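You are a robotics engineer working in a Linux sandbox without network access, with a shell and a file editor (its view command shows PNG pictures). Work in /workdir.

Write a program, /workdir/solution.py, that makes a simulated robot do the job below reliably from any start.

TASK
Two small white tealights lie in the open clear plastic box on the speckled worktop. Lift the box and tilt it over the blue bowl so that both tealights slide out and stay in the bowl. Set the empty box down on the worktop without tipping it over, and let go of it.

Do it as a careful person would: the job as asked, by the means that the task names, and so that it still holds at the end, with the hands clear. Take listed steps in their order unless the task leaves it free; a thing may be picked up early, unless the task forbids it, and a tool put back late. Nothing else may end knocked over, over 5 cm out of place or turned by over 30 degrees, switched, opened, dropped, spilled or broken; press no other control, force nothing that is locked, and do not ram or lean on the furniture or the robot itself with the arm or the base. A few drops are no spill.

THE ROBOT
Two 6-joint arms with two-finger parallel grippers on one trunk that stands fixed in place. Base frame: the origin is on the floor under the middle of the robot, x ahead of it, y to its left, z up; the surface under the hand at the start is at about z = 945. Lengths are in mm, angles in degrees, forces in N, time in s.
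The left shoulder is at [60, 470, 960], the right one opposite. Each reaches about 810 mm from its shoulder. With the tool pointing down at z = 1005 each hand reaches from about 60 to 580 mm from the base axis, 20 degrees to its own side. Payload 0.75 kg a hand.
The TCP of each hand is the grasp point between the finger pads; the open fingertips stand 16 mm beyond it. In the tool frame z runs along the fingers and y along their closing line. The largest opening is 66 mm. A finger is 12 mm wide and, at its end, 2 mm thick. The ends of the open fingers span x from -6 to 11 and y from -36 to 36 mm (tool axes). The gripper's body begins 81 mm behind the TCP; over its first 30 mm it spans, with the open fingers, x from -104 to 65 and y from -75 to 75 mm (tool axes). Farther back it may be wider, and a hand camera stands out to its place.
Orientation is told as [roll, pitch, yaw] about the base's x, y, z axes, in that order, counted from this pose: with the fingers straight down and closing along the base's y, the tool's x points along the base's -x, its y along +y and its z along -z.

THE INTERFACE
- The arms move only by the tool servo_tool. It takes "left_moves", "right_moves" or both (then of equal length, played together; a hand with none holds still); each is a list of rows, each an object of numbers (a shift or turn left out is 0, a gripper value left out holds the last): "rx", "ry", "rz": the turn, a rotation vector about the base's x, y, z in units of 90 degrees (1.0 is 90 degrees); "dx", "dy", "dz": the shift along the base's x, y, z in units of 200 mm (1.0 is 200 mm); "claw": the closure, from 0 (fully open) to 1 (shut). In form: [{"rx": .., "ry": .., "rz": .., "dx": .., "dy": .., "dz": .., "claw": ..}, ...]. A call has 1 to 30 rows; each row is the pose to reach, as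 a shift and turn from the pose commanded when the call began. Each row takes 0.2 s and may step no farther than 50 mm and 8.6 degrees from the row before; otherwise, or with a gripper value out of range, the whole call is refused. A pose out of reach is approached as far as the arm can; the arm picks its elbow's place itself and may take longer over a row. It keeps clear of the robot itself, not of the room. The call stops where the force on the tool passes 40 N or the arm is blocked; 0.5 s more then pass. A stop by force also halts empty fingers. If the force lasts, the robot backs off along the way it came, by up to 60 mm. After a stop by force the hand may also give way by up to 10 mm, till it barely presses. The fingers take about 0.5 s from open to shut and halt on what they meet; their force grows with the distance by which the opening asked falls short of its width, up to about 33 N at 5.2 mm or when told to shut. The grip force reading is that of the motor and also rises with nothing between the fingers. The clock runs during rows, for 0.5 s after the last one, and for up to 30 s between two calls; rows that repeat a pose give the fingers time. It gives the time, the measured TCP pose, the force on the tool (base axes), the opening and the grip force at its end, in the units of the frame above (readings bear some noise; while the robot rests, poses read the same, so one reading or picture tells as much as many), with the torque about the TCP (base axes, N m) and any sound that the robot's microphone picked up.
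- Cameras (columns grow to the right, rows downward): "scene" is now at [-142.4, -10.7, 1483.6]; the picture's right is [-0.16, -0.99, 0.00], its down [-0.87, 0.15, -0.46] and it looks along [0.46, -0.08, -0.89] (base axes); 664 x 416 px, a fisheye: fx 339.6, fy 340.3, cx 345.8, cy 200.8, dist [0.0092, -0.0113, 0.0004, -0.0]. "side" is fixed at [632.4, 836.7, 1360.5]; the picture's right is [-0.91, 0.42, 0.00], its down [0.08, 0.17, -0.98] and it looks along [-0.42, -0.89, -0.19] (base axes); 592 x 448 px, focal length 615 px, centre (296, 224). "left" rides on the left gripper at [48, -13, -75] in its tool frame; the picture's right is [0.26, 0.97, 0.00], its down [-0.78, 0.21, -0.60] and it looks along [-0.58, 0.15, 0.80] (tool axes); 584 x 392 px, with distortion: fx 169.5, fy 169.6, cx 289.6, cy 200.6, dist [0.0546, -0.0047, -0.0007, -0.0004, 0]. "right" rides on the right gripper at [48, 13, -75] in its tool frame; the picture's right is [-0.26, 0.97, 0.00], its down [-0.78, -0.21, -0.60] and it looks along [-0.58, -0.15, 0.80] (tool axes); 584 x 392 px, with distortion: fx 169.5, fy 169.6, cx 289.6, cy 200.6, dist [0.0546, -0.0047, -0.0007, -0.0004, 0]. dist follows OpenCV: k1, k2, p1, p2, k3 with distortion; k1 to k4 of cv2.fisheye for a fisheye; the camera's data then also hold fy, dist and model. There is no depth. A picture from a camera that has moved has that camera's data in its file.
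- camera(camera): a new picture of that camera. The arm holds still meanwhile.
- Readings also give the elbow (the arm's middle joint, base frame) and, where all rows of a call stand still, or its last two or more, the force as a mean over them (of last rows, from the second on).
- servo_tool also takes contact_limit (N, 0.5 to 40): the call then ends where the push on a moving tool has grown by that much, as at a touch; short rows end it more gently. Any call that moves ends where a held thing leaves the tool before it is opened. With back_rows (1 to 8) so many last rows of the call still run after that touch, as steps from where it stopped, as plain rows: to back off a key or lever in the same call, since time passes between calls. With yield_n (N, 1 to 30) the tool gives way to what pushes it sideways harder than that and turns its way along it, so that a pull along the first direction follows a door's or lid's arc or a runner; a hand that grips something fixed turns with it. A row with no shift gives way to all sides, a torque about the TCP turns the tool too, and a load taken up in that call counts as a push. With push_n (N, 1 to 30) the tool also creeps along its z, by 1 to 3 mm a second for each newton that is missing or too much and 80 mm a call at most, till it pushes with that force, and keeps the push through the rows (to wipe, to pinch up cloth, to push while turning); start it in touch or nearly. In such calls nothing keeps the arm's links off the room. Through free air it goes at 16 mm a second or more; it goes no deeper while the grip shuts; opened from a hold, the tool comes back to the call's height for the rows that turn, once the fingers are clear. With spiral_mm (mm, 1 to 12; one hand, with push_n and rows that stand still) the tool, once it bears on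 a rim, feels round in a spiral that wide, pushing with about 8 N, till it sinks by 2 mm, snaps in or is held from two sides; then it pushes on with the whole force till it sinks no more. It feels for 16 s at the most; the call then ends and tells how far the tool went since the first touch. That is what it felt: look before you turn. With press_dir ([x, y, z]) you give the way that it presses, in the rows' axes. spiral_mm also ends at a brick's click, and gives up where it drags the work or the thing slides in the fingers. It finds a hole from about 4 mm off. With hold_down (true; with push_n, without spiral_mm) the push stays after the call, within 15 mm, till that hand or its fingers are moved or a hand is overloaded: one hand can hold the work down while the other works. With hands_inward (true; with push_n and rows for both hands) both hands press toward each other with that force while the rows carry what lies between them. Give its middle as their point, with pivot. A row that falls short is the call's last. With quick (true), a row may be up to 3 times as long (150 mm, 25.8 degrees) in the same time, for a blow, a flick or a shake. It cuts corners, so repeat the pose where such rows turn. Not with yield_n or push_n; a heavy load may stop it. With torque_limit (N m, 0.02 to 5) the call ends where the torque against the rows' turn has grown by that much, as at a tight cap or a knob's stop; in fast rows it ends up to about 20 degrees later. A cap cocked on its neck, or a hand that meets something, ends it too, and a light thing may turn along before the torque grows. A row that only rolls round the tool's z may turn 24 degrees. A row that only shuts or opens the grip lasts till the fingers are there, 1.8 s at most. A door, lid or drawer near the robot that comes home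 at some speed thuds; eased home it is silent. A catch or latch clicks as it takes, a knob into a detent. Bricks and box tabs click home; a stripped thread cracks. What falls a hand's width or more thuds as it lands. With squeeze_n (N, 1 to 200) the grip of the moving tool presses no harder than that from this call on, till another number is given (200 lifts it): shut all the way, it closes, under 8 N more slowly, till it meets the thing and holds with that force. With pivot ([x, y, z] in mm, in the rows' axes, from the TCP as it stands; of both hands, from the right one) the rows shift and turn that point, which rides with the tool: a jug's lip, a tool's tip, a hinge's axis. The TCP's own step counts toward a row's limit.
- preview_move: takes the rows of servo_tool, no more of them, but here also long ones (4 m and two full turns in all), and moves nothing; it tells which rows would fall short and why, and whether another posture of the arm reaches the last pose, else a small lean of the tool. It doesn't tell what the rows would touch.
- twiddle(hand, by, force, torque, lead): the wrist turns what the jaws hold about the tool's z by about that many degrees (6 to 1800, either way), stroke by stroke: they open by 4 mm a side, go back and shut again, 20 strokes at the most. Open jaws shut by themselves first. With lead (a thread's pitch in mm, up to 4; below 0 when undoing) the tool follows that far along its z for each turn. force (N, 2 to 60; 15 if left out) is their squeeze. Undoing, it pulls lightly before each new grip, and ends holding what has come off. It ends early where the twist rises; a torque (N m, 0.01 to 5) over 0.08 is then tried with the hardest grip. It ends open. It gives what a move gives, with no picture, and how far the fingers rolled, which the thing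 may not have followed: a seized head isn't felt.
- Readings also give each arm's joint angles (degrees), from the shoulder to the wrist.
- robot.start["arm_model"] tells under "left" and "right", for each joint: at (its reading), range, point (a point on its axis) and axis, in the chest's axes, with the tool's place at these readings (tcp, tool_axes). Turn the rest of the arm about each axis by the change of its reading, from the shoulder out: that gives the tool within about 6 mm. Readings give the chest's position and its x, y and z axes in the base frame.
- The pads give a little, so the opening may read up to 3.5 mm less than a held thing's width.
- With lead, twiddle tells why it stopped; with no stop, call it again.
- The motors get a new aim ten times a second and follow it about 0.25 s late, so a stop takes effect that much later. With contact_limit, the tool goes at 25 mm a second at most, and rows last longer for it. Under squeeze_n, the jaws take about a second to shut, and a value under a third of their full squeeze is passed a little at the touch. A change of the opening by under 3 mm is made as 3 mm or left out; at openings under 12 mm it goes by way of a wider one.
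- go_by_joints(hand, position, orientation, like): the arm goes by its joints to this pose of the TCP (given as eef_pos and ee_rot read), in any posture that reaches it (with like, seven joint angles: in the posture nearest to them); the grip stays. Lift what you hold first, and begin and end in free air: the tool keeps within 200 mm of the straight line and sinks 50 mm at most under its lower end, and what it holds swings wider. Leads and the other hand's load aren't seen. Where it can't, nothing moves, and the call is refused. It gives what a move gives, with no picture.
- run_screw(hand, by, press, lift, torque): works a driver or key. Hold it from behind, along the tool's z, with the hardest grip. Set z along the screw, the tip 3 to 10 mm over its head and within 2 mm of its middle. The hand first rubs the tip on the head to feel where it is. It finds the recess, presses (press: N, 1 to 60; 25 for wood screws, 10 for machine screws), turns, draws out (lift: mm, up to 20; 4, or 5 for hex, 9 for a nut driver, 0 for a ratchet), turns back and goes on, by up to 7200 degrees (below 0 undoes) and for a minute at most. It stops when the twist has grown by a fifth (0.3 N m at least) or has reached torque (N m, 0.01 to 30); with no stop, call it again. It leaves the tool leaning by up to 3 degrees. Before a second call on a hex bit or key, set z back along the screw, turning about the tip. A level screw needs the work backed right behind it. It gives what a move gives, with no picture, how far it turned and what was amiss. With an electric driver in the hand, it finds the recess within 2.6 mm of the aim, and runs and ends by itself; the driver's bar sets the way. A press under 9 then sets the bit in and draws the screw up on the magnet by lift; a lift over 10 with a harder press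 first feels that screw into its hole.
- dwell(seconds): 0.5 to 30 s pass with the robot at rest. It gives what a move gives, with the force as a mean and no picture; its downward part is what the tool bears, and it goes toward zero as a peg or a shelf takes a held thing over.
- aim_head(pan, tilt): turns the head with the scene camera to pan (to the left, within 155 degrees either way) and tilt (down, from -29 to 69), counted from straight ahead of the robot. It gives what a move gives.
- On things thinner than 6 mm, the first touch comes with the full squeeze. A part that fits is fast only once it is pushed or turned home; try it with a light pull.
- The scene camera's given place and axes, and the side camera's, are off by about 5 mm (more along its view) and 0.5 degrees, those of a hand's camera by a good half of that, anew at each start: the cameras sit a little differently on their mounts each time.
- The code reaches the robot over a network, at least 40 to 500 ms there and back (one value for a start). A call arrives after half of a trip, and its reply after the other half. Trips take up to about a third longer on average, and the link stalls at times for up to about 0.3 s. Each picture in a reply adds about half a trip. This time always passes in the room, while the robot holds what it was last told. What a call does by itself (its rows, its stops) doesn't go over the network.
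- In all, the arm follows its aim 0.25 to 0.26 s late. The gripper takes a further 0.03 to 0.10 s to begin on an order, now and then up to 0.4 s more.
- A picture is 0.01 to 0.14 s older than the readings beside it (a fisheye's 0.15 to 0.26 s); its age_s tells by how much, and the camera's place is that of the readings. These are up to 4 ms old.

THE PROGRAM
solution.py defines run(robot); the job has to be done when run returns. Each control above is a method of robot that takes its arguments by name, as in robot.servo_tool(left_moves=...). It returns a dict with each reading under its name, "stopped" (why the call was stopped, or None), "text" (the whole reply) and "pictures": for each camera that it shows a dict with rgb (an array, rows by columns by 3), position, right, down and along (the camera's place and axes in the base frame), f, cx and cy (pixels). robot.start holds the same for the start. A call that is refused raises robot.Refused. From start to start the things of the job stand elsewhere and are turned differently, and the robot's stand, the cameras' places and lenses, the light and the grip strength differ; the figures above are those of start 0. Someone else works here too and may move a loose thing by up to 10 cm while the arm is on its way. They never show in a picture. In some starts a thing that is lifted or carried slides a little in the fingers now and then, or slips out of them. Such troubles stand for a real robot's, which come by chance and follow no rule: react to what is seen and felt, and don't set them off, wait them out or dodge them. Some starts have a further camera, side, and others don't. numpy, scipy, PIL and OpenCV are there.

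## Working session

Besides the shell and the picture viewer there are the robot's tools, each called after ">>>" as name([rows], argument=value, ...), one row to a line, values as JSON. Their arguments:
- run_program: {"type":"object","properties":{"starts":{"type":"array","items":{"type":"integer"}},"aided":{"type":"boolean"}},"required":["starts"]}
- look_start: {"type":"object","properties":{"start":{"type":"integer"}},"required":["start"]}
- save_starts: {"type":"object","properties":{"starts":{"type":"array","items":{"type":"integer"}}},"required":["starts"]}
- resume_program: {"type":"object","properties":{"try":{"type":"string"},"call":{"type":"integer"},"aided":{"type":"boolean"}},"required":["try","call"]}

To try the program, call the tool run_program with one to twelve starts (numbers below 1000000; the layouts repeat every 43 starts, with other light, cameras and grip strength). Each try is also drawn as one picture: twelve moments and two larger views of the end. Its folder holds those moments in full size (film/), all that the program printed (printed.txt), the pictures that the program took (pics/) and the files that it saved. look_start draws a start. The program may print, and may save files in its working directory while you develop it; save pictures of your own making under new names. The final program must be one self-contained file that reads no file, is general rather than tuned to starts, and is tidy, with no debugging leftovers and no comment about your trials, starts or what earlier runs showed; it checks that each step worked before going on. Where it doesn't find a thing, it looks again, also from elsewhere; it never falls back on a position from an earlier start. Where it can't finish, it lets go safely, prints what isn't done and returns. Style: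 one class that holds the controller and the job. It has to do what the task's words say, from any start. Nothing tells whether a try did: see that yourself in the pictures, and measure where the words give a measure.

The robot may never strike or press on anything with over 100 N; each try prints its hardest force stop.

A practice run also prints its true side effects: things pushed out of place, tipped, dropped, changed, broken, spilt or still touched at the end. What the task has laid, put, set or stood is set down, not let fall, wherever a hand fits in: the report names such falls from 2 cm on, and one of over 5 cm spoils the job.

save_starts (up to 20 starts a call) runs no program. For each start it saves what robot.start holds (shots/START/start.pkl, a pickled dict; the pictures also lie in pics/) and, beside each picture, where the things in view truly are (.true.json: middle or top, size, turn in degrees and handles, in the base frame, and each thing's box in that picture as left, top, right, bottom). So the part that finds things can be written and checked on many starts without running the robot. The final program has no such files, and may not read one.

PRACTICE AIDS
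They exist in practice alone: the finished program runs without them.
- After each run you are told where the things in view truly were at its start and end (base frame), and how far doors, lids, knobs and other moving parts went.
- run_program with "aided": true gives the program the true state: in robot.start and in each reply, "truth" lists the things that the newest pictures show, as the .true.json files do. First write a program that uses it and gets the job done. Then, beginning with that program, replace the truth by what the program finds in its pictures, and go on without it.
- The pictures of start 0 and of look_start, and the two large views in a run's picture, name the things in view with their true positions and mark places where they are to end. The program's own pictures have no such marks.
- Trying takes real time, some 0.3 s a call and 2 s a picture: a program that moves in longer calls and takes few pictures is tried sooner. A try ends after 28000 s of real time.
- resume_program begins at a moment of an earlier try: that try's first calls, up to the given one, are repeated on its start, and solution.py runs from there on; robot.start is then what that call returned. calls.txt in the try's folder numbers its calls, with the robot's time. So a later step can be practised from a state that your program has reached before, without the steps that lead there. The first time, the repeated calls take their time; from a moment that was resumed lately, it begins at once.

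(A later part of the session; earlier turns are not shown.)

```bash
cd /workdir && sed -n 330,660p job.py
```

```text
    """Cost of taking the box from that pose and lifting it, or of the reverse."""
    tool = box @ hold
    cost = strain(np.array([tool, near_look(tool, hand)]), hand, scene, APPROACH_OPENING)[0]
    way = rise(box, hold, hand, height)
    brush = lack(bowl_gap(apply(way, BOX_POINTS), scene.bowl).min(0), 18, 2)
    return 2 * cost[0] + 0.5 * cost[1] + 0.25 * strain(way @ hold, hand, scene)[0].sum(0) + brush


def ranked_grips(scene, hand, height):
    costs = grip_cost(scene, scene.box, np.array([grip.hold for grip in wall_grips()]), hand, height)
    return sorted(((cost + grip.cost, hand, grip) for cost, grip in zip(costs, wall_grips())), key=itemgetter(0))


def plan_tilt(scene, hold, downhill):
    """The cheapest heading at each tilt, found by dynamic programming."""
    boxes = pour_poses(scene, hold, downhill, TILTS[:, None], HEADINGS[None])
    cost, joints = strain(boxes @ hold, scene.pourer, scene)
    cost += trespass(apply(boxes, BOX_POINTS), scene)
    cost += lack(-np.linalg.norm(boxes[..., :2, 3] - scene.bowl, axis=-1), -70, 40)
    way = carry(lifted(scene.box, hold, scene.pourer, CARRY_HEIGHT), boxes[0])
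    way_cost, way_joints = strain(way @ hold, scene.pourer, scene)
    way_cost += trespass(apply(way, BOX_POINTS), scene)
    total = 0.5 * way_cost.sum(0) + travel(way_joints[1:], way_joints[:-1]).sum(0)
    swing = np.abs(wrap(HEADINGS[:, None] - HEADINGS))
    parents = []
    for i in range(1, len(TILTS)):
        steps = total + travel(joints[i][:, None], joints[i - 1]) + FORBIDDEN * (swing > 30)
        steps += 0.3 * (swing / (30 if TILTS[i] <= 90 else 15)) ** 2
        parents.append(steps.argmin(1))
        total = steps.min(1) + 0.5 * cost[i]
    chosen = [total.argmin()]
    for parent in reversed(parents):
        chosen.insert(0, parent[chosen[0]])
    return total.min(), np.degrees(np.unwrap(np.radians(HEADINGS[chosen])))


def plan_pour(scene, limit=FORBIDDEN):
    """The pouring hand's best grip and corner for the pour, if any is cheaper than limit."""
    best = None
    for cost, hand, grip in ranked_grips(scene, scene.pourer, CARRY_HEIGHT):
        for downhill in grip.downhills if cost < limit else ():
            total = cost + plan_tilt(scene, grip.hold, downhill)[0]
            if total < limit:
                limit = total
                best = SimpleNamespace(cost=total, hand=hand, hold=grip.hold, downhill=downhill)
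    return best


def shift_cost(scene, stand, hold, hand):
    """Cost of moving the box, just off the worktop, to a new stand."""
    way = carry(*(lifted(box, hold, hand, TURN_HEIGHT) for box in (scene.box, stand)))
    points = apply(way, BOX_POINTS)
    cost, joints = strain(way @ hold, hand, scene)
    cost += lack(bowl_gap(points, scene.bowl), 25, 5) + trespass(points, scene)
    cost = 0.3 * cost.sum() + travel(joints[1:], joints[:-1]).sum()
    cost += np.linalg.norm(difference(scene.box, stand)[0]) / 12
    return cost + grip_cost(scene, stand, hold, hand, TURN_HEIGHT)


def plan_turn(scene, limit):
    """A hand, grip and new stand for the box that make the whole job cheaper than limit.

    The stands lie near the box or its origin, where the worktop is known to be free.
    """
    takes = [take for hand in SHOULDER for take in ranked_grips(scene, hand, TURN_HEIGHT)[:4]]
    (x, y, towards), (first_x, first_y, _) = place_of(scene.box), place_of(scene.origin)
    xs, ys = {x, first_x, first_x - 20, first_x - 40}, {y, first_y + 15, first_y, first_y - 20}
    options = []
    for stand in standing(lattice(sorted(xs), sorted(ys), towards + np.arange(-60, 61, 10))):
        bound = ranked_grips(rearranged(scene, stand), scene.pourer, CARRY_HEIGHT)[0][0]
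        costs = [(TURN_COST + cost + shift_cost(scene, stand, grip.hold, hand), hand, grip.hold)
                 for cost, hand, grip in takes if TURN_COST + cost + bound < limit]
        if costs:
            cost, hand, hold = min(costs, key=itemgetter(0))
            options.append((cost + bound, SimpleNamespace(cost=cost, hand=hand, hold=hold, stand=stand)))
    best = None
    for bound, option in sorted(options, key=itemgetter(0))[:25]:
        pour = bound < limit and plan_pour(rearranged(scene, option.stand), limit - option.cost)
        if pour:
            best, limit = option, option.cost + pour.cost
    return best


def plan_stand(scene, hold, hand):
    """Where to set the box down: a little inward of its origin, and clear of the bowl."""
    here = place_of(scene.box)
    wanted = np.array([scene.origin[0, 3], scene.origin[1, 3] - 15, here[2]])
    changes = lattice(range(-20, 61, 20), range(-30, 61, 10), (0, -15, 15, -30, 30))
    places = np.vstack([wanted + changes, here])
    stands = standing(places)
    cost = grip_cost(scene, stands, hold, hand, CARRY_HEIGHT) + trespass(apply(stands, BOX_POINTS), scene)
    return stands[(cost + np.abs(places - wanted).sum(1) / 5).argmin()]


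def towards_reach(tool, hand, pivot, wanted):
    """The tool pose, leant towards the shoulder about the pivot until enough reach is to spare."""
    axis = unit(np.cross(pivot - SHOULDER[hand], Z))
    options = nudge(tool, np.outer(np.arange(0, 46, 1.5), np.r_[0, 0, 0, axis]), pivot)
    return options[np.minimum(joints_for(options, hand)[1], wanted).argmax()]


def look_at(target, axes, hand, distance=230):
    """A tool pose with about these axes whose camera sees the target beyond the fingers."""
    position = target - axes @ (distance * unit(np.array([-0.25, 0, 1])) + HAND_CAMERA[hand])
    return towards_reach(pose(axes, position), hand, target, 30)


# ---------------------------------------------------------------- seeing

BLURS = (2.4, 1.4, 0.85)
# What each kind of step counts on the curves of the box: on their far part, on their near part.
CURVE_WEIGHTS = {
    BOX_RIM: ((0.6, 0.35, 0, 0.3), (0.35, -0.15, 0, 0.2)),
    BOX_FLANGE: ((0.4, 0.15, -0.2, 0.2), (0.75, 0.05, 0.1, 0.1)),
    BOX_MOUTH: ((-0.4, 0.05, -0.1, 0.35), (-0.6, -0.5, 0.25, 0.45)),
    BOX_FOOT: ((0.25, -0.25, -0.2, 0.1), (0.2, 0.25, -0.35, 0.25)),
}
FLANK_WEIGHTS = (0.5, 0.6, -0.3, 0.45)


def make_view(picture, covers=()):
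    """A picture with its camera and edge maps; covers are convex bodies that hide things."""
    left, _, right = np.linalg.svd([picture[key] for key in ("right", "down", "along")])
    view = SimpleNamespace(
        position=np.asarray(picture["position"], float),
        axes=left @ right,
        focal=np.array([picture["f"], picture.get("fy", picture["f"])]),
        centre=np.array([picture["cx"], picture["cy"]]),
        dist=picture.get("dist", np.zeros(5)),
        fisheye=picture.get("model") == "fisheye",
        rgb=picture["rgb"].astype(np.float32),
        edges={},
    )
    view.open = np.ones(view.rgb.shape[:2], np.float32)
    view.open[:4] = 0
    for body in covers:
        corners = np.clip(project(view, body), -2000, 2000).astype(np.int32)
        cv2.fillConvexPoly(view.open, cv2.convexHull(corners), 0)
    green = np.log(view.rgb[..., 1] + 8)
    speckle = np.abs(smooth(green, 0.7) - smooth(green, 2))
    speckle = cv2.medianBlur(np.minimum(1000 * speckle, 255).astype(np.uint8), 7).astype(np.float32)
    for blur in BLURS:
        logs = np.log(smooth(view.rgb, blur) + 8)
        view.cool = logs[..., 2] - logs[..., 0]
        grain = np.log(smooth(speckle, blur + 1) + 6) * (blur + 1) / blur
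        maps = []
        for channel, floor in ((view.cool, 0.012), (logs[..., 2], 0.03), (grain, 0.2)):
            slope = np.dstack([cv2.Sobel(channel, -1, 1, 0), cv2.Sobel(channel, -1, 0, 1)]) * blur / 8
            maps.append(slope / np.sqrt((slope**2).sum(-1, keepdims=True) + floor**2))
        view.edges[blur] = np.dstack(maps) * view.open[..., None]
    return view


def smooth(image, blur):
    return cv2.GaussianBlur(image, (0, 0), blur)


def project(view, points):
    local = (points - view.position) @ view.axes.T
    k = view.dist
    if view.fisheye:
        radius = np.hypot(local[..., :1], local[..., 1:2]) + 1e-9
        angle = np.arctan2(radius, local[..., 2:])
        flat = local[..., :2] / radius * angle * np.polyval([*k[::-1], 1], angle**2)
    else:
        flat = local[..., :2] / np.maximum(local[..., 2:], 1e-3)
        square = np.minimum((flat**2).sum(-1, keepdims=True), 7)
        flat = flat * np.polyval([k[4], k[1], k[0], 1], square)
    return flat * view.focal + view.centre


def sample(image, pixels):
    rows = pixels.reshape(-1, pixels.shape[-2], 2).astype(np.float32)
    return cv2.remap(image, rows, None, cv2.INTER_LINEAR).reshape(pixels.shape[:-1] + image.shape[2:])


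def steps(view, blur, poses, curve):
    """Along a curve: how clearly its inside is bluer, brighter, grainier, or differs at all."""
    points = apply(poses, curve[0])
    normals = curve[1] @ np.swapaxes(poses[..., :3, :3], -1, -2)
    pixels = project(view, points)
    side = (np.cross(np.gradient(points, axis=-2), normals) * (view.position - points)).sum(-1)
    inward = unit(np.gradient(pixels, axis=-2))[..., ::-1] * [-1, 1] * np.sign(side)[..., None]
    slopes = np.moveaxis(sample(view.edges[blur], pixels), -1, 0)
    size = np.hypot(slopes[::2], slopes[1::2]) + 1e-6
    across = slopes[::2] * inward[..., 0] + slopes[1::2] * inward[..., 1]
    step = across * (across / size) ** 2
    return np.array([*step, np.abs(step[1]) - 0.42 * size[1]])


def facing(view, poses, curve, taper=0.17):
    """How squarely a tapering wall shows its outside at a curve, and from how far above."""
    eye = (view.position - poses[..., None, :3, 3]) @ poses[..., :3, :3]
    sight = unit(eye - curve[0])
    return (sight * curve[1]).sum(-1) - taper * sight[..., 2], sight[..., 2]


def box_match(view, blur, boxes, count=64):
    """How well the picture's edges follow the outline of the box in each pose."""
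    total = 0
    for size, weights in CURVE_WEIGHTS.items():
        curve = loop(*size, count)
        square, above = facing(view, boxes, curve)
        near = 0.5 + 0.5 * np.tanh(square * np.sign(above) / 0.08)
        if_far, if_near = np.tensordot(weights, steps(view, blur, boxes, curve), 1)
        total += (if_far + near * (if_near - if_far)).sum(-1)
    foot, mouth = loop(*BOX_FOOT, count), loop(*BOX_MOUTH, count)
    change = np.diff(np.sign(facing(view, boxes, foot, 0.1)[0]), axis=-1)
    part = np.linspace(0.1, 0.8, max(3, count // 8))[:, None]
    for index in (change.argmax(-1) + 1, change.argmin(-1)):
        low, high = foot[0][index, None], mouth[0][index, None]
        flank = low + part * (high - low), foot[1][index, None] + 0 * part
        total += np.tensordot(FLANK_WEIGHTS, steps(view, blur, boxes, flank), 1).sum(-1)
    return total / count


def disc_match(view, blur, poses):
    """How well edges follow the top of a tealight that stands at each pose."""
    cool, _, _, edge = steps(view, blur, poses, circle(TEALIGHT_RADIUS, TEALIGHT_TOP))
    return (edge + 0.3 * np.abs(cool)).mean(-1)


def search(score, spread, prior, samples=(600, 300, 200), seed=0):
    """The best change, from coarse to fine; the rows of spread are its likely directions."""
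    random = np.random.default_rng(seed)
    size = len(spread)
    best = np.zeros(size)
    for blur, count, width in zip(BLURS, samples, (1.2, 0.45, 0.2)):
        mean, covariance = best, width**2 * np.eye(size)
        for _ in range(5):
            trials = np.vstack([best, random.multivariate_normal(mean, covariance, count)])
            values = score(blur, trials @ spread) - prior * (trials**2).sum(-1)
            elite = trials[np.argsort(-values)[: count // 12]]
            best, mean, covariance = elite[0], elite.mean(0), 0.3 * covariance + 0.7 * np.cov(elite.T)
    return best @ spread, values.max()


def search_thoroughly(score, spread, prior):
    return max((search(score, spread, prior, seed=seed) for seed in range(3)), key=itemgetter(1))


def find_boxes(view, bowl, around=(500, -40), reach=(220, 300)):
    """Distinct poses that the upright box may have beside the bowl, as (match, pose), best first."""
    x, y = (np.arange(middle - half, middle + half + 1, 10) for middle, half in zip(around, reach))
    places = lattice(x, y, range(0, 180, 12))
    places = places[bowl_gap(apply(standing(places), BOX_POINTS), bowl) > 0]
    rough = np.concatenate([box_match(view, BLURS[0], standing(part), 24)
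                            for part in np.array_split(places, 24)])
    found = []
    for _ in range(12):
        box = standing(places[rough.argmax()])
        rough[alike(standing(places), box, 20, 20)] = -1
        found.append(refine_box(view, box))
    found.sort(key=itemgetter(0), reverse=True)
    return [(score, box) for i, (score, box) in enumerate(found)
            if not any(alike(box, better, 20, 20) for _, better in found[:i])]


def refine_box(view, box):
    place = place_of(box)
    change, score = search(lambda blur, c: box_match(view, blur, standing(place + c)),
                           np.diag([5.0, 5, 6]), 0.01, (60, 60, 60))
    return score, standing(place + change)


def find_bowl(view):
    """The middle of the bowl, from the blue band under its near rim, and how well it matches."""
    blue = np.clip((view.cool - np.median(view.cool) - 0.3) / 0.4, 0, 1)
    rim = circle(BOWL_RADIUS - 1, BOWL_HEIGHT, 48)

    def match(blur, places):
        bowls = shift(np.c_[places, np.full(len(places), WORKTOP)])
        near = np.clip(4 * facing(view, bowls, rim, 0.3)[0], 0, 1)
        wall, inside = (sample(blue, project(view, apply(bowls, rim[0] * scale)))
                        for scale in ((0.97, 0.97, 0.83), (0.85, 0.85, 1)))
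        cool, _, _, edge = steps(view, blur, bowls, rim)
        return (near * (wall - inside) * (1 - cool) + 0.3 * (1 - near) * (edge + cool)).mean(-1)

    places = lattice(range(280, 760, 6), range(-460, 260, 6))
    place = places[match(BLURS[0], places).argmax()]
    change, value = search(lambda blur, c: match(blur, place + c), np.diag([4.0, 4]), 0, (60, 60, 60))
    return place + change, value


def fit_standing_box(view, box, tcp, guess, spread):
    """The shift, and turn about the TCP, by which a hand's camera sees the box off its place."""
    spots = shift(np.array([[30.0, 0, 0], [-30, 0, 0]]))

    def score(blur, change):
        boxes = nudge(box, guess + change, tcp)
        return box_match(view, blur, boxes) + 0.4 * disc_match(view, blur, boxes[:, None] @ spots).sum(-1)

    change, value = search_thoroughly(score, np.diag(spread), 0.012)
    return guess + change, value


def fit_held_box(view, box, tool):
    """The shift, and turn about the TCP, by which the head sees the held box off its place."""
    sight = unit(box[:3, 3] - view.position)
    spread = np.zeros((6, 6))
    spread[:3, :3] = 8 * np.eye(3) - 6 * np.outer(sight, sight)  # One picture tells little about depth.
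    spread[3:, 3:] = (tool[:3, :3] * [2.5, 5, 2.5]).T  # The box pivots most easily between the pads.
    return search_thoroughly(lambda blur, c: box_match(view, blur, nudge(box, c, tool[:3, 3])), spread, 0.025)


def fit_rim(view, bowl):
    """Where the foot of the bowl is as a hand's camera sees its rim from above."""
    foot = np.array([*bowl, WORKTOP])

    def score(blur, change):
        outer, _, _, edge = steps(view, blur, shift(foot + change), circle(BOWL_RADIUS, BOWL_HEIGHT, 96))
        inner = steps(view, blur, shift(foot + change), circle(BOWL_RADIUS - 3, BOWL_HEIGHT, 96))[0]
        return (edge + 0.5 * (outer - inner)).mean(-1)

    return foot + search(score, np.diag([18.0, 18, 8]), 0.002)[0]


def tealight_in_box(view, box):
    """The best match of a tealight anywhere on the bottom of the box."""
    spots = box @ shift(lattice(range(-56, 57, 2), range(-20, 21, 2), (0,)))
    spots = spots[np.argsort(-disc_match(view, BLURS[1], spots))[:6]]
    return max(search(lambda blur, c: disc_match(view, min(blur, BLURS[1]), nudge(spot, c, spot[:3, 3])),
                      np.diag([2.0, 2, 2, 3, 3, 3]), 0.003, (100, 100, 60))[1] for spot in spots)


def tealights_in_bowl(view, foot):
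    """The matches of the two clearest tealights, each a bright outline, in the bowl."""
    places = lattice(range(-48, 49, 2), range(-48, 49, 2), (26,), range(0, 180, 18))
    places = places[np.hypot(places[:, 0], places[:, 1]) < 48]
    to_camera = Rotation.align_vectors([view.position - foot], [Z])[0].as_matrix()
    poses = pose(to_camera @ turn(Z, places[:, 3]), foot + places[:, :3])
```

```bash
cd /workdir && sed -n 660,1010p job.py; cat dev.py; cat solution.py
```

```text
    poses = pose(to_camera @ turn(Z, places[:, 3]), foot + places[:, :3])
    brighter = (steps(view, BLURS[1], poses, loop(*outline, 0, 32))[1] for outline in TEALIGHT_OUTLINES)
    scores = np.max([np.maximum(step, 0.5 * step).mean(-1) for step in brighter], 0)
    apart = np.linalg.norm(places[:, :2] - places[scores.argmax(), :2], axis=1) > 21
    return np.array([scores.max(), scores[apart].max()])


# ---------------------------------------------------------------- the job

HEAD_VIEWS = ((-8, 42), (-18, 36), (4, 48))
BOWL_SEEN, BOX_SEEN, BOX_SURELY_SEEN, BOX_GLIMPSED = 0.5, 1.1, 1.5, 0.75
FAR_SPREAD, NEAR_SPREAD = np.array([[11, 10, 5.5, 2.5, 2.5, 2.5], [4.5, 4.5, 4.5, 2, 2, 2]])
TEALIGHT_LEFT, TEALIGHT_POURED = 0.5, 0.55
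WATCH_TILT = 48.0


def biased(tool, error):
    """How a true tool pose reads on an arm whose readings have this error."""
    return nudge(tool, error, tool[:3, 3])


class TealightPour:
    def __init__(self, robot):
        self.robot = robot
        self.readings = robot.start
        self.home = {hand: self.joints(hand) for hand in SHOULDER}
        self.slack = {hand: np.full(6, 0.5) for hand in SHOULDER}
        self.scene = None
        self.held = None
        self.leniency = 1.0
        self.turns = 0
        self.emptied = False
        self.set_down = True

    # ------------------------------------------------------------ moving

    def tool(self, hand):
        rotation = Rotation.from_euler("xyz", self.readings[hand + "_ee_rot"], degrees=True)
        return pose(rotation.as_matrix() @ TOOL_DOWN, self.readings[hand + "_eef_pos"])

    def joints(self, hand):
        return joints_for(self.tool(hand), hand)[0]

    def servo(self, hand, rows):
        self.readings = self.robot.servo_tool(**{hand + "_moves": rows})
        if self.readings["stopped"]:
            self.slack[hand][:] = 0.5
            raise RuntimeError(f"the {hand} arm was stopped: {self.readings['stopped']}")

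    def drive(self, hand, path):
        """Runs through joint angles, taking up each joint's play where it reverses."""
        path = np.vstack([self.joints(hand), path])
        slacks = [self.slack[hand]]
        for change in np.diff(path, axis=0):
            slacks.append(np.clip(slacks[-1] - change / 0.3, 0, 1))
        self.slack[hand] = slacks[-1]
        aims = tool_for(path - JOINT_PLAY * slacks, hand)
        aims = np.concatenate([aims[:1], *(line(a, b, 45, 8) for a, b in zip(aims, aims[1:]))])
        for first in range(0, len(aims) - 1, 30):
            changes = (difference(aims[first], aim) for aim in aims[first + 1:first + 31])
            rows = (np.r_[move / 200, spin / 90].tolist() for move, spin in changes)
            self.servo(hand, [dict(zip(("dx", "dy", "dz", "rx", "ry", "rz"), row)) for row in rows])

    def follow(self, hand, tools, step=20, corrections=0):
        """Goes straight from pose to pose, then corrects what is left of the way."""
        tools = within_reach(np.array([self.tool(hand), *tools]), np.eye(4), hand, 3)
        path = np.concatenate([line(a, b, step, 6) for a, b in zip(tools, tools[1:])])
        self.drive(hand, joints_for(path, hand)[0])
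        move, spin = difference(self.tool(hand), tools[-1])
        if corrections and (np.linalg.norm(move) > 3 or np.linalg.norm(spin) > 1.5):
            self.follow(hand, tools[-1:], step, corrections - 1)

    def swing(self, hand, *targets):
        """Goes through free air by the joints."""
        targets = [self.joints(hand), *targets]
        self.drive(hand, np.vstack([np.linspace(a, b, int(np.abs(b - a).max() / 5) + 2)[1:]
                                    for a, b in zip(targets, targets[1:])]))

    def folded(self, hand, waist):
        return np.r_[waist, self.home[hand][1:]]

    def reach_out(self, hand, tool):
        """Turns the folded arm towards a pose first, so that it passes nothing at its side."""
        joints = joints_for(tool, hand)[0]
        self.swing(hand, self.folded(hand, joints[0]), joints)

    def park(self, hand):
        self.swing(hand, self.folded(hand, self.joints(hand)[0]), self.home[hand])

    def set_fingers(self, hand, opening):
        self.servo(hand, [{"claw": 1 - opening / FULL_OPENING}] * 3)

    def pinches_wall(self, hand):
        return 1 < self.readings[hand + "_opening"] < 9

    # ------------------------------------------------------------ looking

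    def head_view(self):
        covers = []
        for hand in SHOULDER:
            tool = self.tool(hand)
            ends = np.array([tool[:3, 3] - WRIST_TO_TCP * tool[:3, 2], self.readings[hand + "_elbow"]])
            covers.append((ends[:, None] + lattice(*[(-30, 30)] * 3)).reshape(-1, 3))
            covers += [apply(tool, part) for part in HAND_PARTS + finger_parts(self.readings[hand + "_opening"])]
        return make_view(self.robot.camera(camera="scene")["pictures"]["scene"], covers)

    def hand_view(self, hand):
        fingers = [apply(self.tool(hand), part) for part in finger_parts(self.readings[hand + "_opening"])]
        return make_view(self.robot.camera(camera=hand)["pictures"][hand], fingers)

    def view_from_above(self, place):
        """A picture of a place by the nearer hand, and where its TCP was for that."""
        hand = nearer_hand(place)
        axes = turn(Z, heading(place - SHOULDER[hand][:2])) @ turn(Y, -10) @ TOOL_DOWN
        self.reach_out(hand, look_at(np.array([*place, WORKTOP + 30]), axes, hand, 240))
        view, tcp = self.hand_view(hand), self.tool(hand)[:3, 3]
        self.park(hand)
        return view, tcp

    def inspect(self, box):
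        """From above: whether the box stands there, and whether a tealight lies in it."""
        view, tcp = self.view_from_above(box[:2, 3])
        error, score = fit_standing_box(view, box, tcp, np.zeros(6), FAR_SPREAD)
        return score > BOX_SEEN, tealight_in_box(view, nudge(box, error, tcp)) > TEALIGHT_LEFT

    def survey(self):
        """Finds the bowl and the upright box with the head; a hand looks closer at a faint box."""
        for pan, tilt in HEAD_VIEWS:
            self.robot.aim_head(pan=pan, tilt=tilt)
            self.readings = self.robot.dwell(seconds=0.5)
            view = self.head_view()
            bowl, score = find_bowl(view)
            if score < BOWL_SEEN:
                continue
            found = find_boxes(view, bowl)[:3]
            if self.scene and found[0][0] < BOX_SURELY_SEEN:
                found.insert(0, refine_box(view, self.scene.box))
            for score, box in found:
                if score > BOX_SURELY_SEEN or self.inspect(box)[0]:
                    return layout(box, bowl, self.scene and self.scene.origin)
        raise LookupError("the bowl and the upright box can't both be seen")

    def bowl_moved(self, view):
        """Whether the bowl is seen in a new place, which then goes into the scene."""
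        bowl, score = find_bowl(view)
        moved = score > BOWL_SEEN and np.linalg.norm(bowl - self.scene.bowl) > 15
        if moved:
            self.scene = rearranged(self.scene, bowl=bowl)
        return moved

    def check_bowl(self, view):
        if self.bowl_moved(view):
            raise RuntimeError("the bowl is not where it was")

    def check_box(self, view):
        score, box = find_boxes(view, self.scene.bowl, self.scene.box[:2, 3], (110, 110))[0]
        if score > BOX_SURELY_SEEN and not alike(box, self.scene.box, 15, 10):
            raise RuntimeError("the box is not where it was")

    def measure_error(self, hand, guess, spread, wanted):
        """The error of the arm's readings, from where its camera sees the standing box."""
        spread, pivot = spread * self.leniency, self.tool(hand)[:3, 3] - guess[:3]
        error, score = fit_standing_box(self.hand_view(hand), self.scene.box, pivot, guess, spread)
        view = self.head_view()
        self.check_bowl(view)
        self.check_box(view)
        if score * self.leniency < wanted or np.abs((error - guess) / spread).max() > 3.5:
            self.leniency = min(1.15 * self.leniency, 1.5)
            raise RuntimeError("the hand's camera doesn't see the box in its place")
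        return error

    def watch_box(self, view):
        """Corrects where the held box is believed to be, as the arm sags and the box slides."""
        held = self.held
        box, tool = self.held_box(), shift(-held.offset) @ self.tool(held.hand)
        change, score = fit_held_box(view, box, tool)
        if score > BOX_GLIMPSED:
            held.offset = held.offset - change[:3]
            held.hold = np.linalg.inv(nudge(box, change * [0, 0, 0, 1, 1, 1], tool[:3, 3])) @ tool

    # ------------------------------------------------------------ handling the box

    def take(self, hand, hold, height):
        """Pinches a wall of the box, guided by the hand's camera, and lifts the box."""
        box = self.scene.box
        self.reach_out(hand, look_at(box[:3, 3] + 30 * Z, (box @ hold)[:3, :3], hand))
        error = self.measure_error(hand, np.zeros(6), FAR_SPREAD, BOX_SEEN)
        self.follow(hand, [near_look(biased(box @ hold, error), hand)], corrections=1)
        error = self.measure_error(hand, error, NEAR_SPREAD, BOX_GLIMPSED)
        tool = biased(box @ hold, error)
        tool = towards_reach(tool, hand, tool[:3, 3], 8)
        self.set_fingers(hand, APPROACH_OPENING)
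        self.follow(hand, [tool @ shift(-35 * Z), tool], 12, corrections=3)
        self.set_fingers(hand, 0)
        if not self.pinches_wall(hand):
            raise RuntimeError("the fingers have missed the wall of the box")
        hold = np.linalg.inv(shift(error[:3]) @ box) @ self.tool(hand)
        self.held = SimpleNamespace(hand=hand, height=height, hold=hold, offset=error[:3],
                                    on_worktop=(hold, error[:3]), tilted=None)
        self.set_down = False
        self.move_box(rise(box, hold, hand, height), 12, corrections=1)
        self.check_bowl(self.head_view())

    def held_box(self):
        return shift(-self.held.offset) @ self.tool(self.held.hand) @ np.linalg.inv(self.held.hold)

    def move_box(self, boxes, step=20, corrections=0):
        held = self.held
        self.follow(held.hand, shift(held.offset) @ boxes @ held.hold, step, corrections)
        if not self.pinches_wall(held.hand):
            raise RuntimeError("the box has slipped out of the fingers")

    def tilt_to(self, tilt, step, corrections=0):
        now = np.degrees(np.arccos(min(self.held_box()[2, 2], 1)))
        tilts = np.linspace(now, tilt, int(abs(tilt - now) / step) + 2)
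        self.move_box(self.held.tilted(tilts), corrections=corrections)

    def pour(self, downhill):
        held, scene = self.held, self.scene
        headings = plan_tilt(scene, held.hold, downhill)[1]

        def tilted(tilts):
            return pour_poses(scene, held.hold, downhill, tilts, np.interp(tilts, TILTS, headings))

        self.move_box(carry(self.held_box(), tilted(np.zeros(1))[0]))
        held.tilted = tilted
        for tilt in (WATCH_TILT / 2, WATCH_TILT):
            self.tilt_to(tilt, 3)
            view = self.head_view()
            self.check_bowl(view)
            self.watch_box(view)
        for _ in range(3):
            self.tilt_to(90, 3, corrections=1)
            self.tilt_to(TILTS[-1], 2)
            self.readings = self.robot.dwell(seconds=1)
            self.tilt_to(WATCH_TILT, 5)
            box = self.tool(held.hand) @ np.linalg.inv(held.hold)
            if tealight_in_box(self.hand_view(held.hand), box) < TEALIGHT_LEFT:
                break
        self.emptied = True

    def put(self, stand=None):
        """Levels the held box, sets it down where the worktop was met before, and lets go."""
        held = self.held
        if held.tilted:
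            self.tilt_to(0, 5)
            held.tilted = None
        held.hold, held.offset = held.on_worktop
        if self.bowl_moved(self.head_view()) or stand is None:
            stand = plan_stand(self.scene, held.hold, held.hand)
        way = rise(stand, held.hold, held.hand, held.height)[::-1]
        self.move_box(carry(self.held_box(), way[0])[1:], corrections=1)
        self.move_box(np.array([*way[1:], shift(-3 * Z) @ stand]), 10, corrections=1)
        self.set_down = True
        self.scene = rearranged(self.scene, stand)
        self.withdraw(held.hand)

    def withdraw(self, hand):
        self.held = None
        self.set_fingers(hand, APPROACH_OPENING)
        tool = self.tool(hand)
        clear = near_look(tool, hand)
        self.follow(hand, [tool @ shift(-35 * Z), clear, lifted(clear, np.eye(4), hand, 60)])
        self.set_fingers(hand, FULL_OPENING)
        self.park(hand)

    def recover(self):
        """Sets down what is still held and brings both arms home."""
        for _ in range(4):
            try:
                if self.held and self.pinches_wall(self.held.hand):
                    self.put()
                for hand in SHOULDER:
                    if np.abs(self.joints(hand) - self.home[hand]).max() > 5:
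                        self.withdraw(hand)
                return
            except (RuntimeError, self.robot.Refused) as trouble:
                print(f"While backing off, {trouble}.")

    # ------------------------------------------------------------ the steps

    def empty_box(self):
        """Pours the box out, or first turns it where that makes the pour easier."""
        pour = plan_pour(self.scene)
        cost = pour.cost if pour else FORBIDDEN
        aside = cost > (2 * TURN_COST if not self.turns else 60) and plan_turn(self.scene, cost)
        if aside:
            self.take(aside.hand, aside.hold, TURN_HEIGHT)
            self.put(aside.stand)
            self.turns += 1
        elif pour:
            self.take(pour.hand, pour.hold, CARRY_HEIGHT)
            self.pour(pour.downhill)
            self.put()
        else:
            raise LookupError("no hand can take the box as it stands")

    def set_box_down_again(self):
        cost, hand, grip = min((ranked_grips(self.scene, hand, TURN_HEIGHT)[0] for hand in SHOULDER),
                               key=itemgetter(0))
        if cost > FORBIDDEN:
            raise LookupError("no hand can take the box as it stands")
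        self.take(hand, grip.hold, TURN_HEIGHT)
        self.put()

    def count_poured(self):
        count = 0
        for aside in ((0, 0), (-25, 20), (20, -20)):
            view = self.view_from_above(self.scene.bowl + aside)[0]
            scores = tealights_in_bowl(view, fit_rim(view, self.scene.bowl))
            count = max(count, (scores > TEALIGHT_POURED).sum())
            if count == 2:
                break
        return count

    def work(self):
        for _ in range(10):
            try:
                self.scene = self.survey()
                if not self.emptied:
                    self.empty_box()
                elif not self.set_down:
                    self.set_box_down_again()
                else:
                    count = self.count_poured()
                    if count == 2 or not self.inspect(self.scene.box)[1]:
                        return count
                    self.emptied = False
            except (RuntimeError, self.robot.Refused) as trouble:
                print(f"Starting over: {trouble}.")
                self.recover()
        raise LookupError("too many tries have gone wrong")

    def run(self):
        try:
            count = self.work()
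        except LookupError as reason:
            self.recover()
            missing = "the box isn't known to stand upright" if self.emptied else "the tealights aren't poured"
            print(f"Not done: {missing}, as {reason}.")
        else:
            print("Done." if count == 2 else f"Not done: {count} of 2 tealights are seen in the bowl.")


def run(robot):
    TealightPour(robot).run()
import sys,pickle,traceback,importlib.util
import numpy as np
import job
LOG=[]
class Spy:
    def __init__(s,r): s._r=r;s.start=r.start;s.Refused=r.Refused;LOG.append(dict(k='start',r=dict(r.start)))
    def __getattr__(s,n):
        f=getattr(s._r,n)
        def g(**kw):
            r=f(**kw);LOG.append(dict(k=n,kw=kw,r=dict(r),who=[x.name for x in traceback.extract_stack() if x.filename.endswith('job.py')]));return r
        return g
def spy(name):
    f=getattr(job,name)
    def g(*a,**k):
        r=f(*a,**k)
        if sys._getframe(1).f_code.co_qualname.startswith('Tealight'):
            LOG.append(dict(k=name,a=[x for x in a if not hasattr(x,'edges') and not isinstance(x,list)],out=r,who=[x.name for x in traceback.extract_stack() if x.filename.endswith('job.py')]))
        return r
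    setattr(job,name,g)
for n in dir(job):
    if n.startswith(('find_','fit_','plan_','tealight')): spy(n)
_f=job.TealightPour.follow
def follow(s,hand,tools,*a,**k):
    try: _f(s,hand,tools,*a,**k)
    finally: LOG.append(dict(k='follow',want=np.array(tools[-1]),got=s.tool(hand),hand=hand,held=s.held and {k:v for k,v in vars(s.held).items() if k!='tilted'},who=[x.name for x in traceback.extract_stack() if x.filename.endswith('job.py')]))
job.TealightPour.follow=follow
def run(robot):
    try: job.run(Spy(robot))
    finally: pickle.dump(LOG,open('log.pkl','wb'))
import sys; sys.path.insert(0,'/workdir')
from dev import run
```

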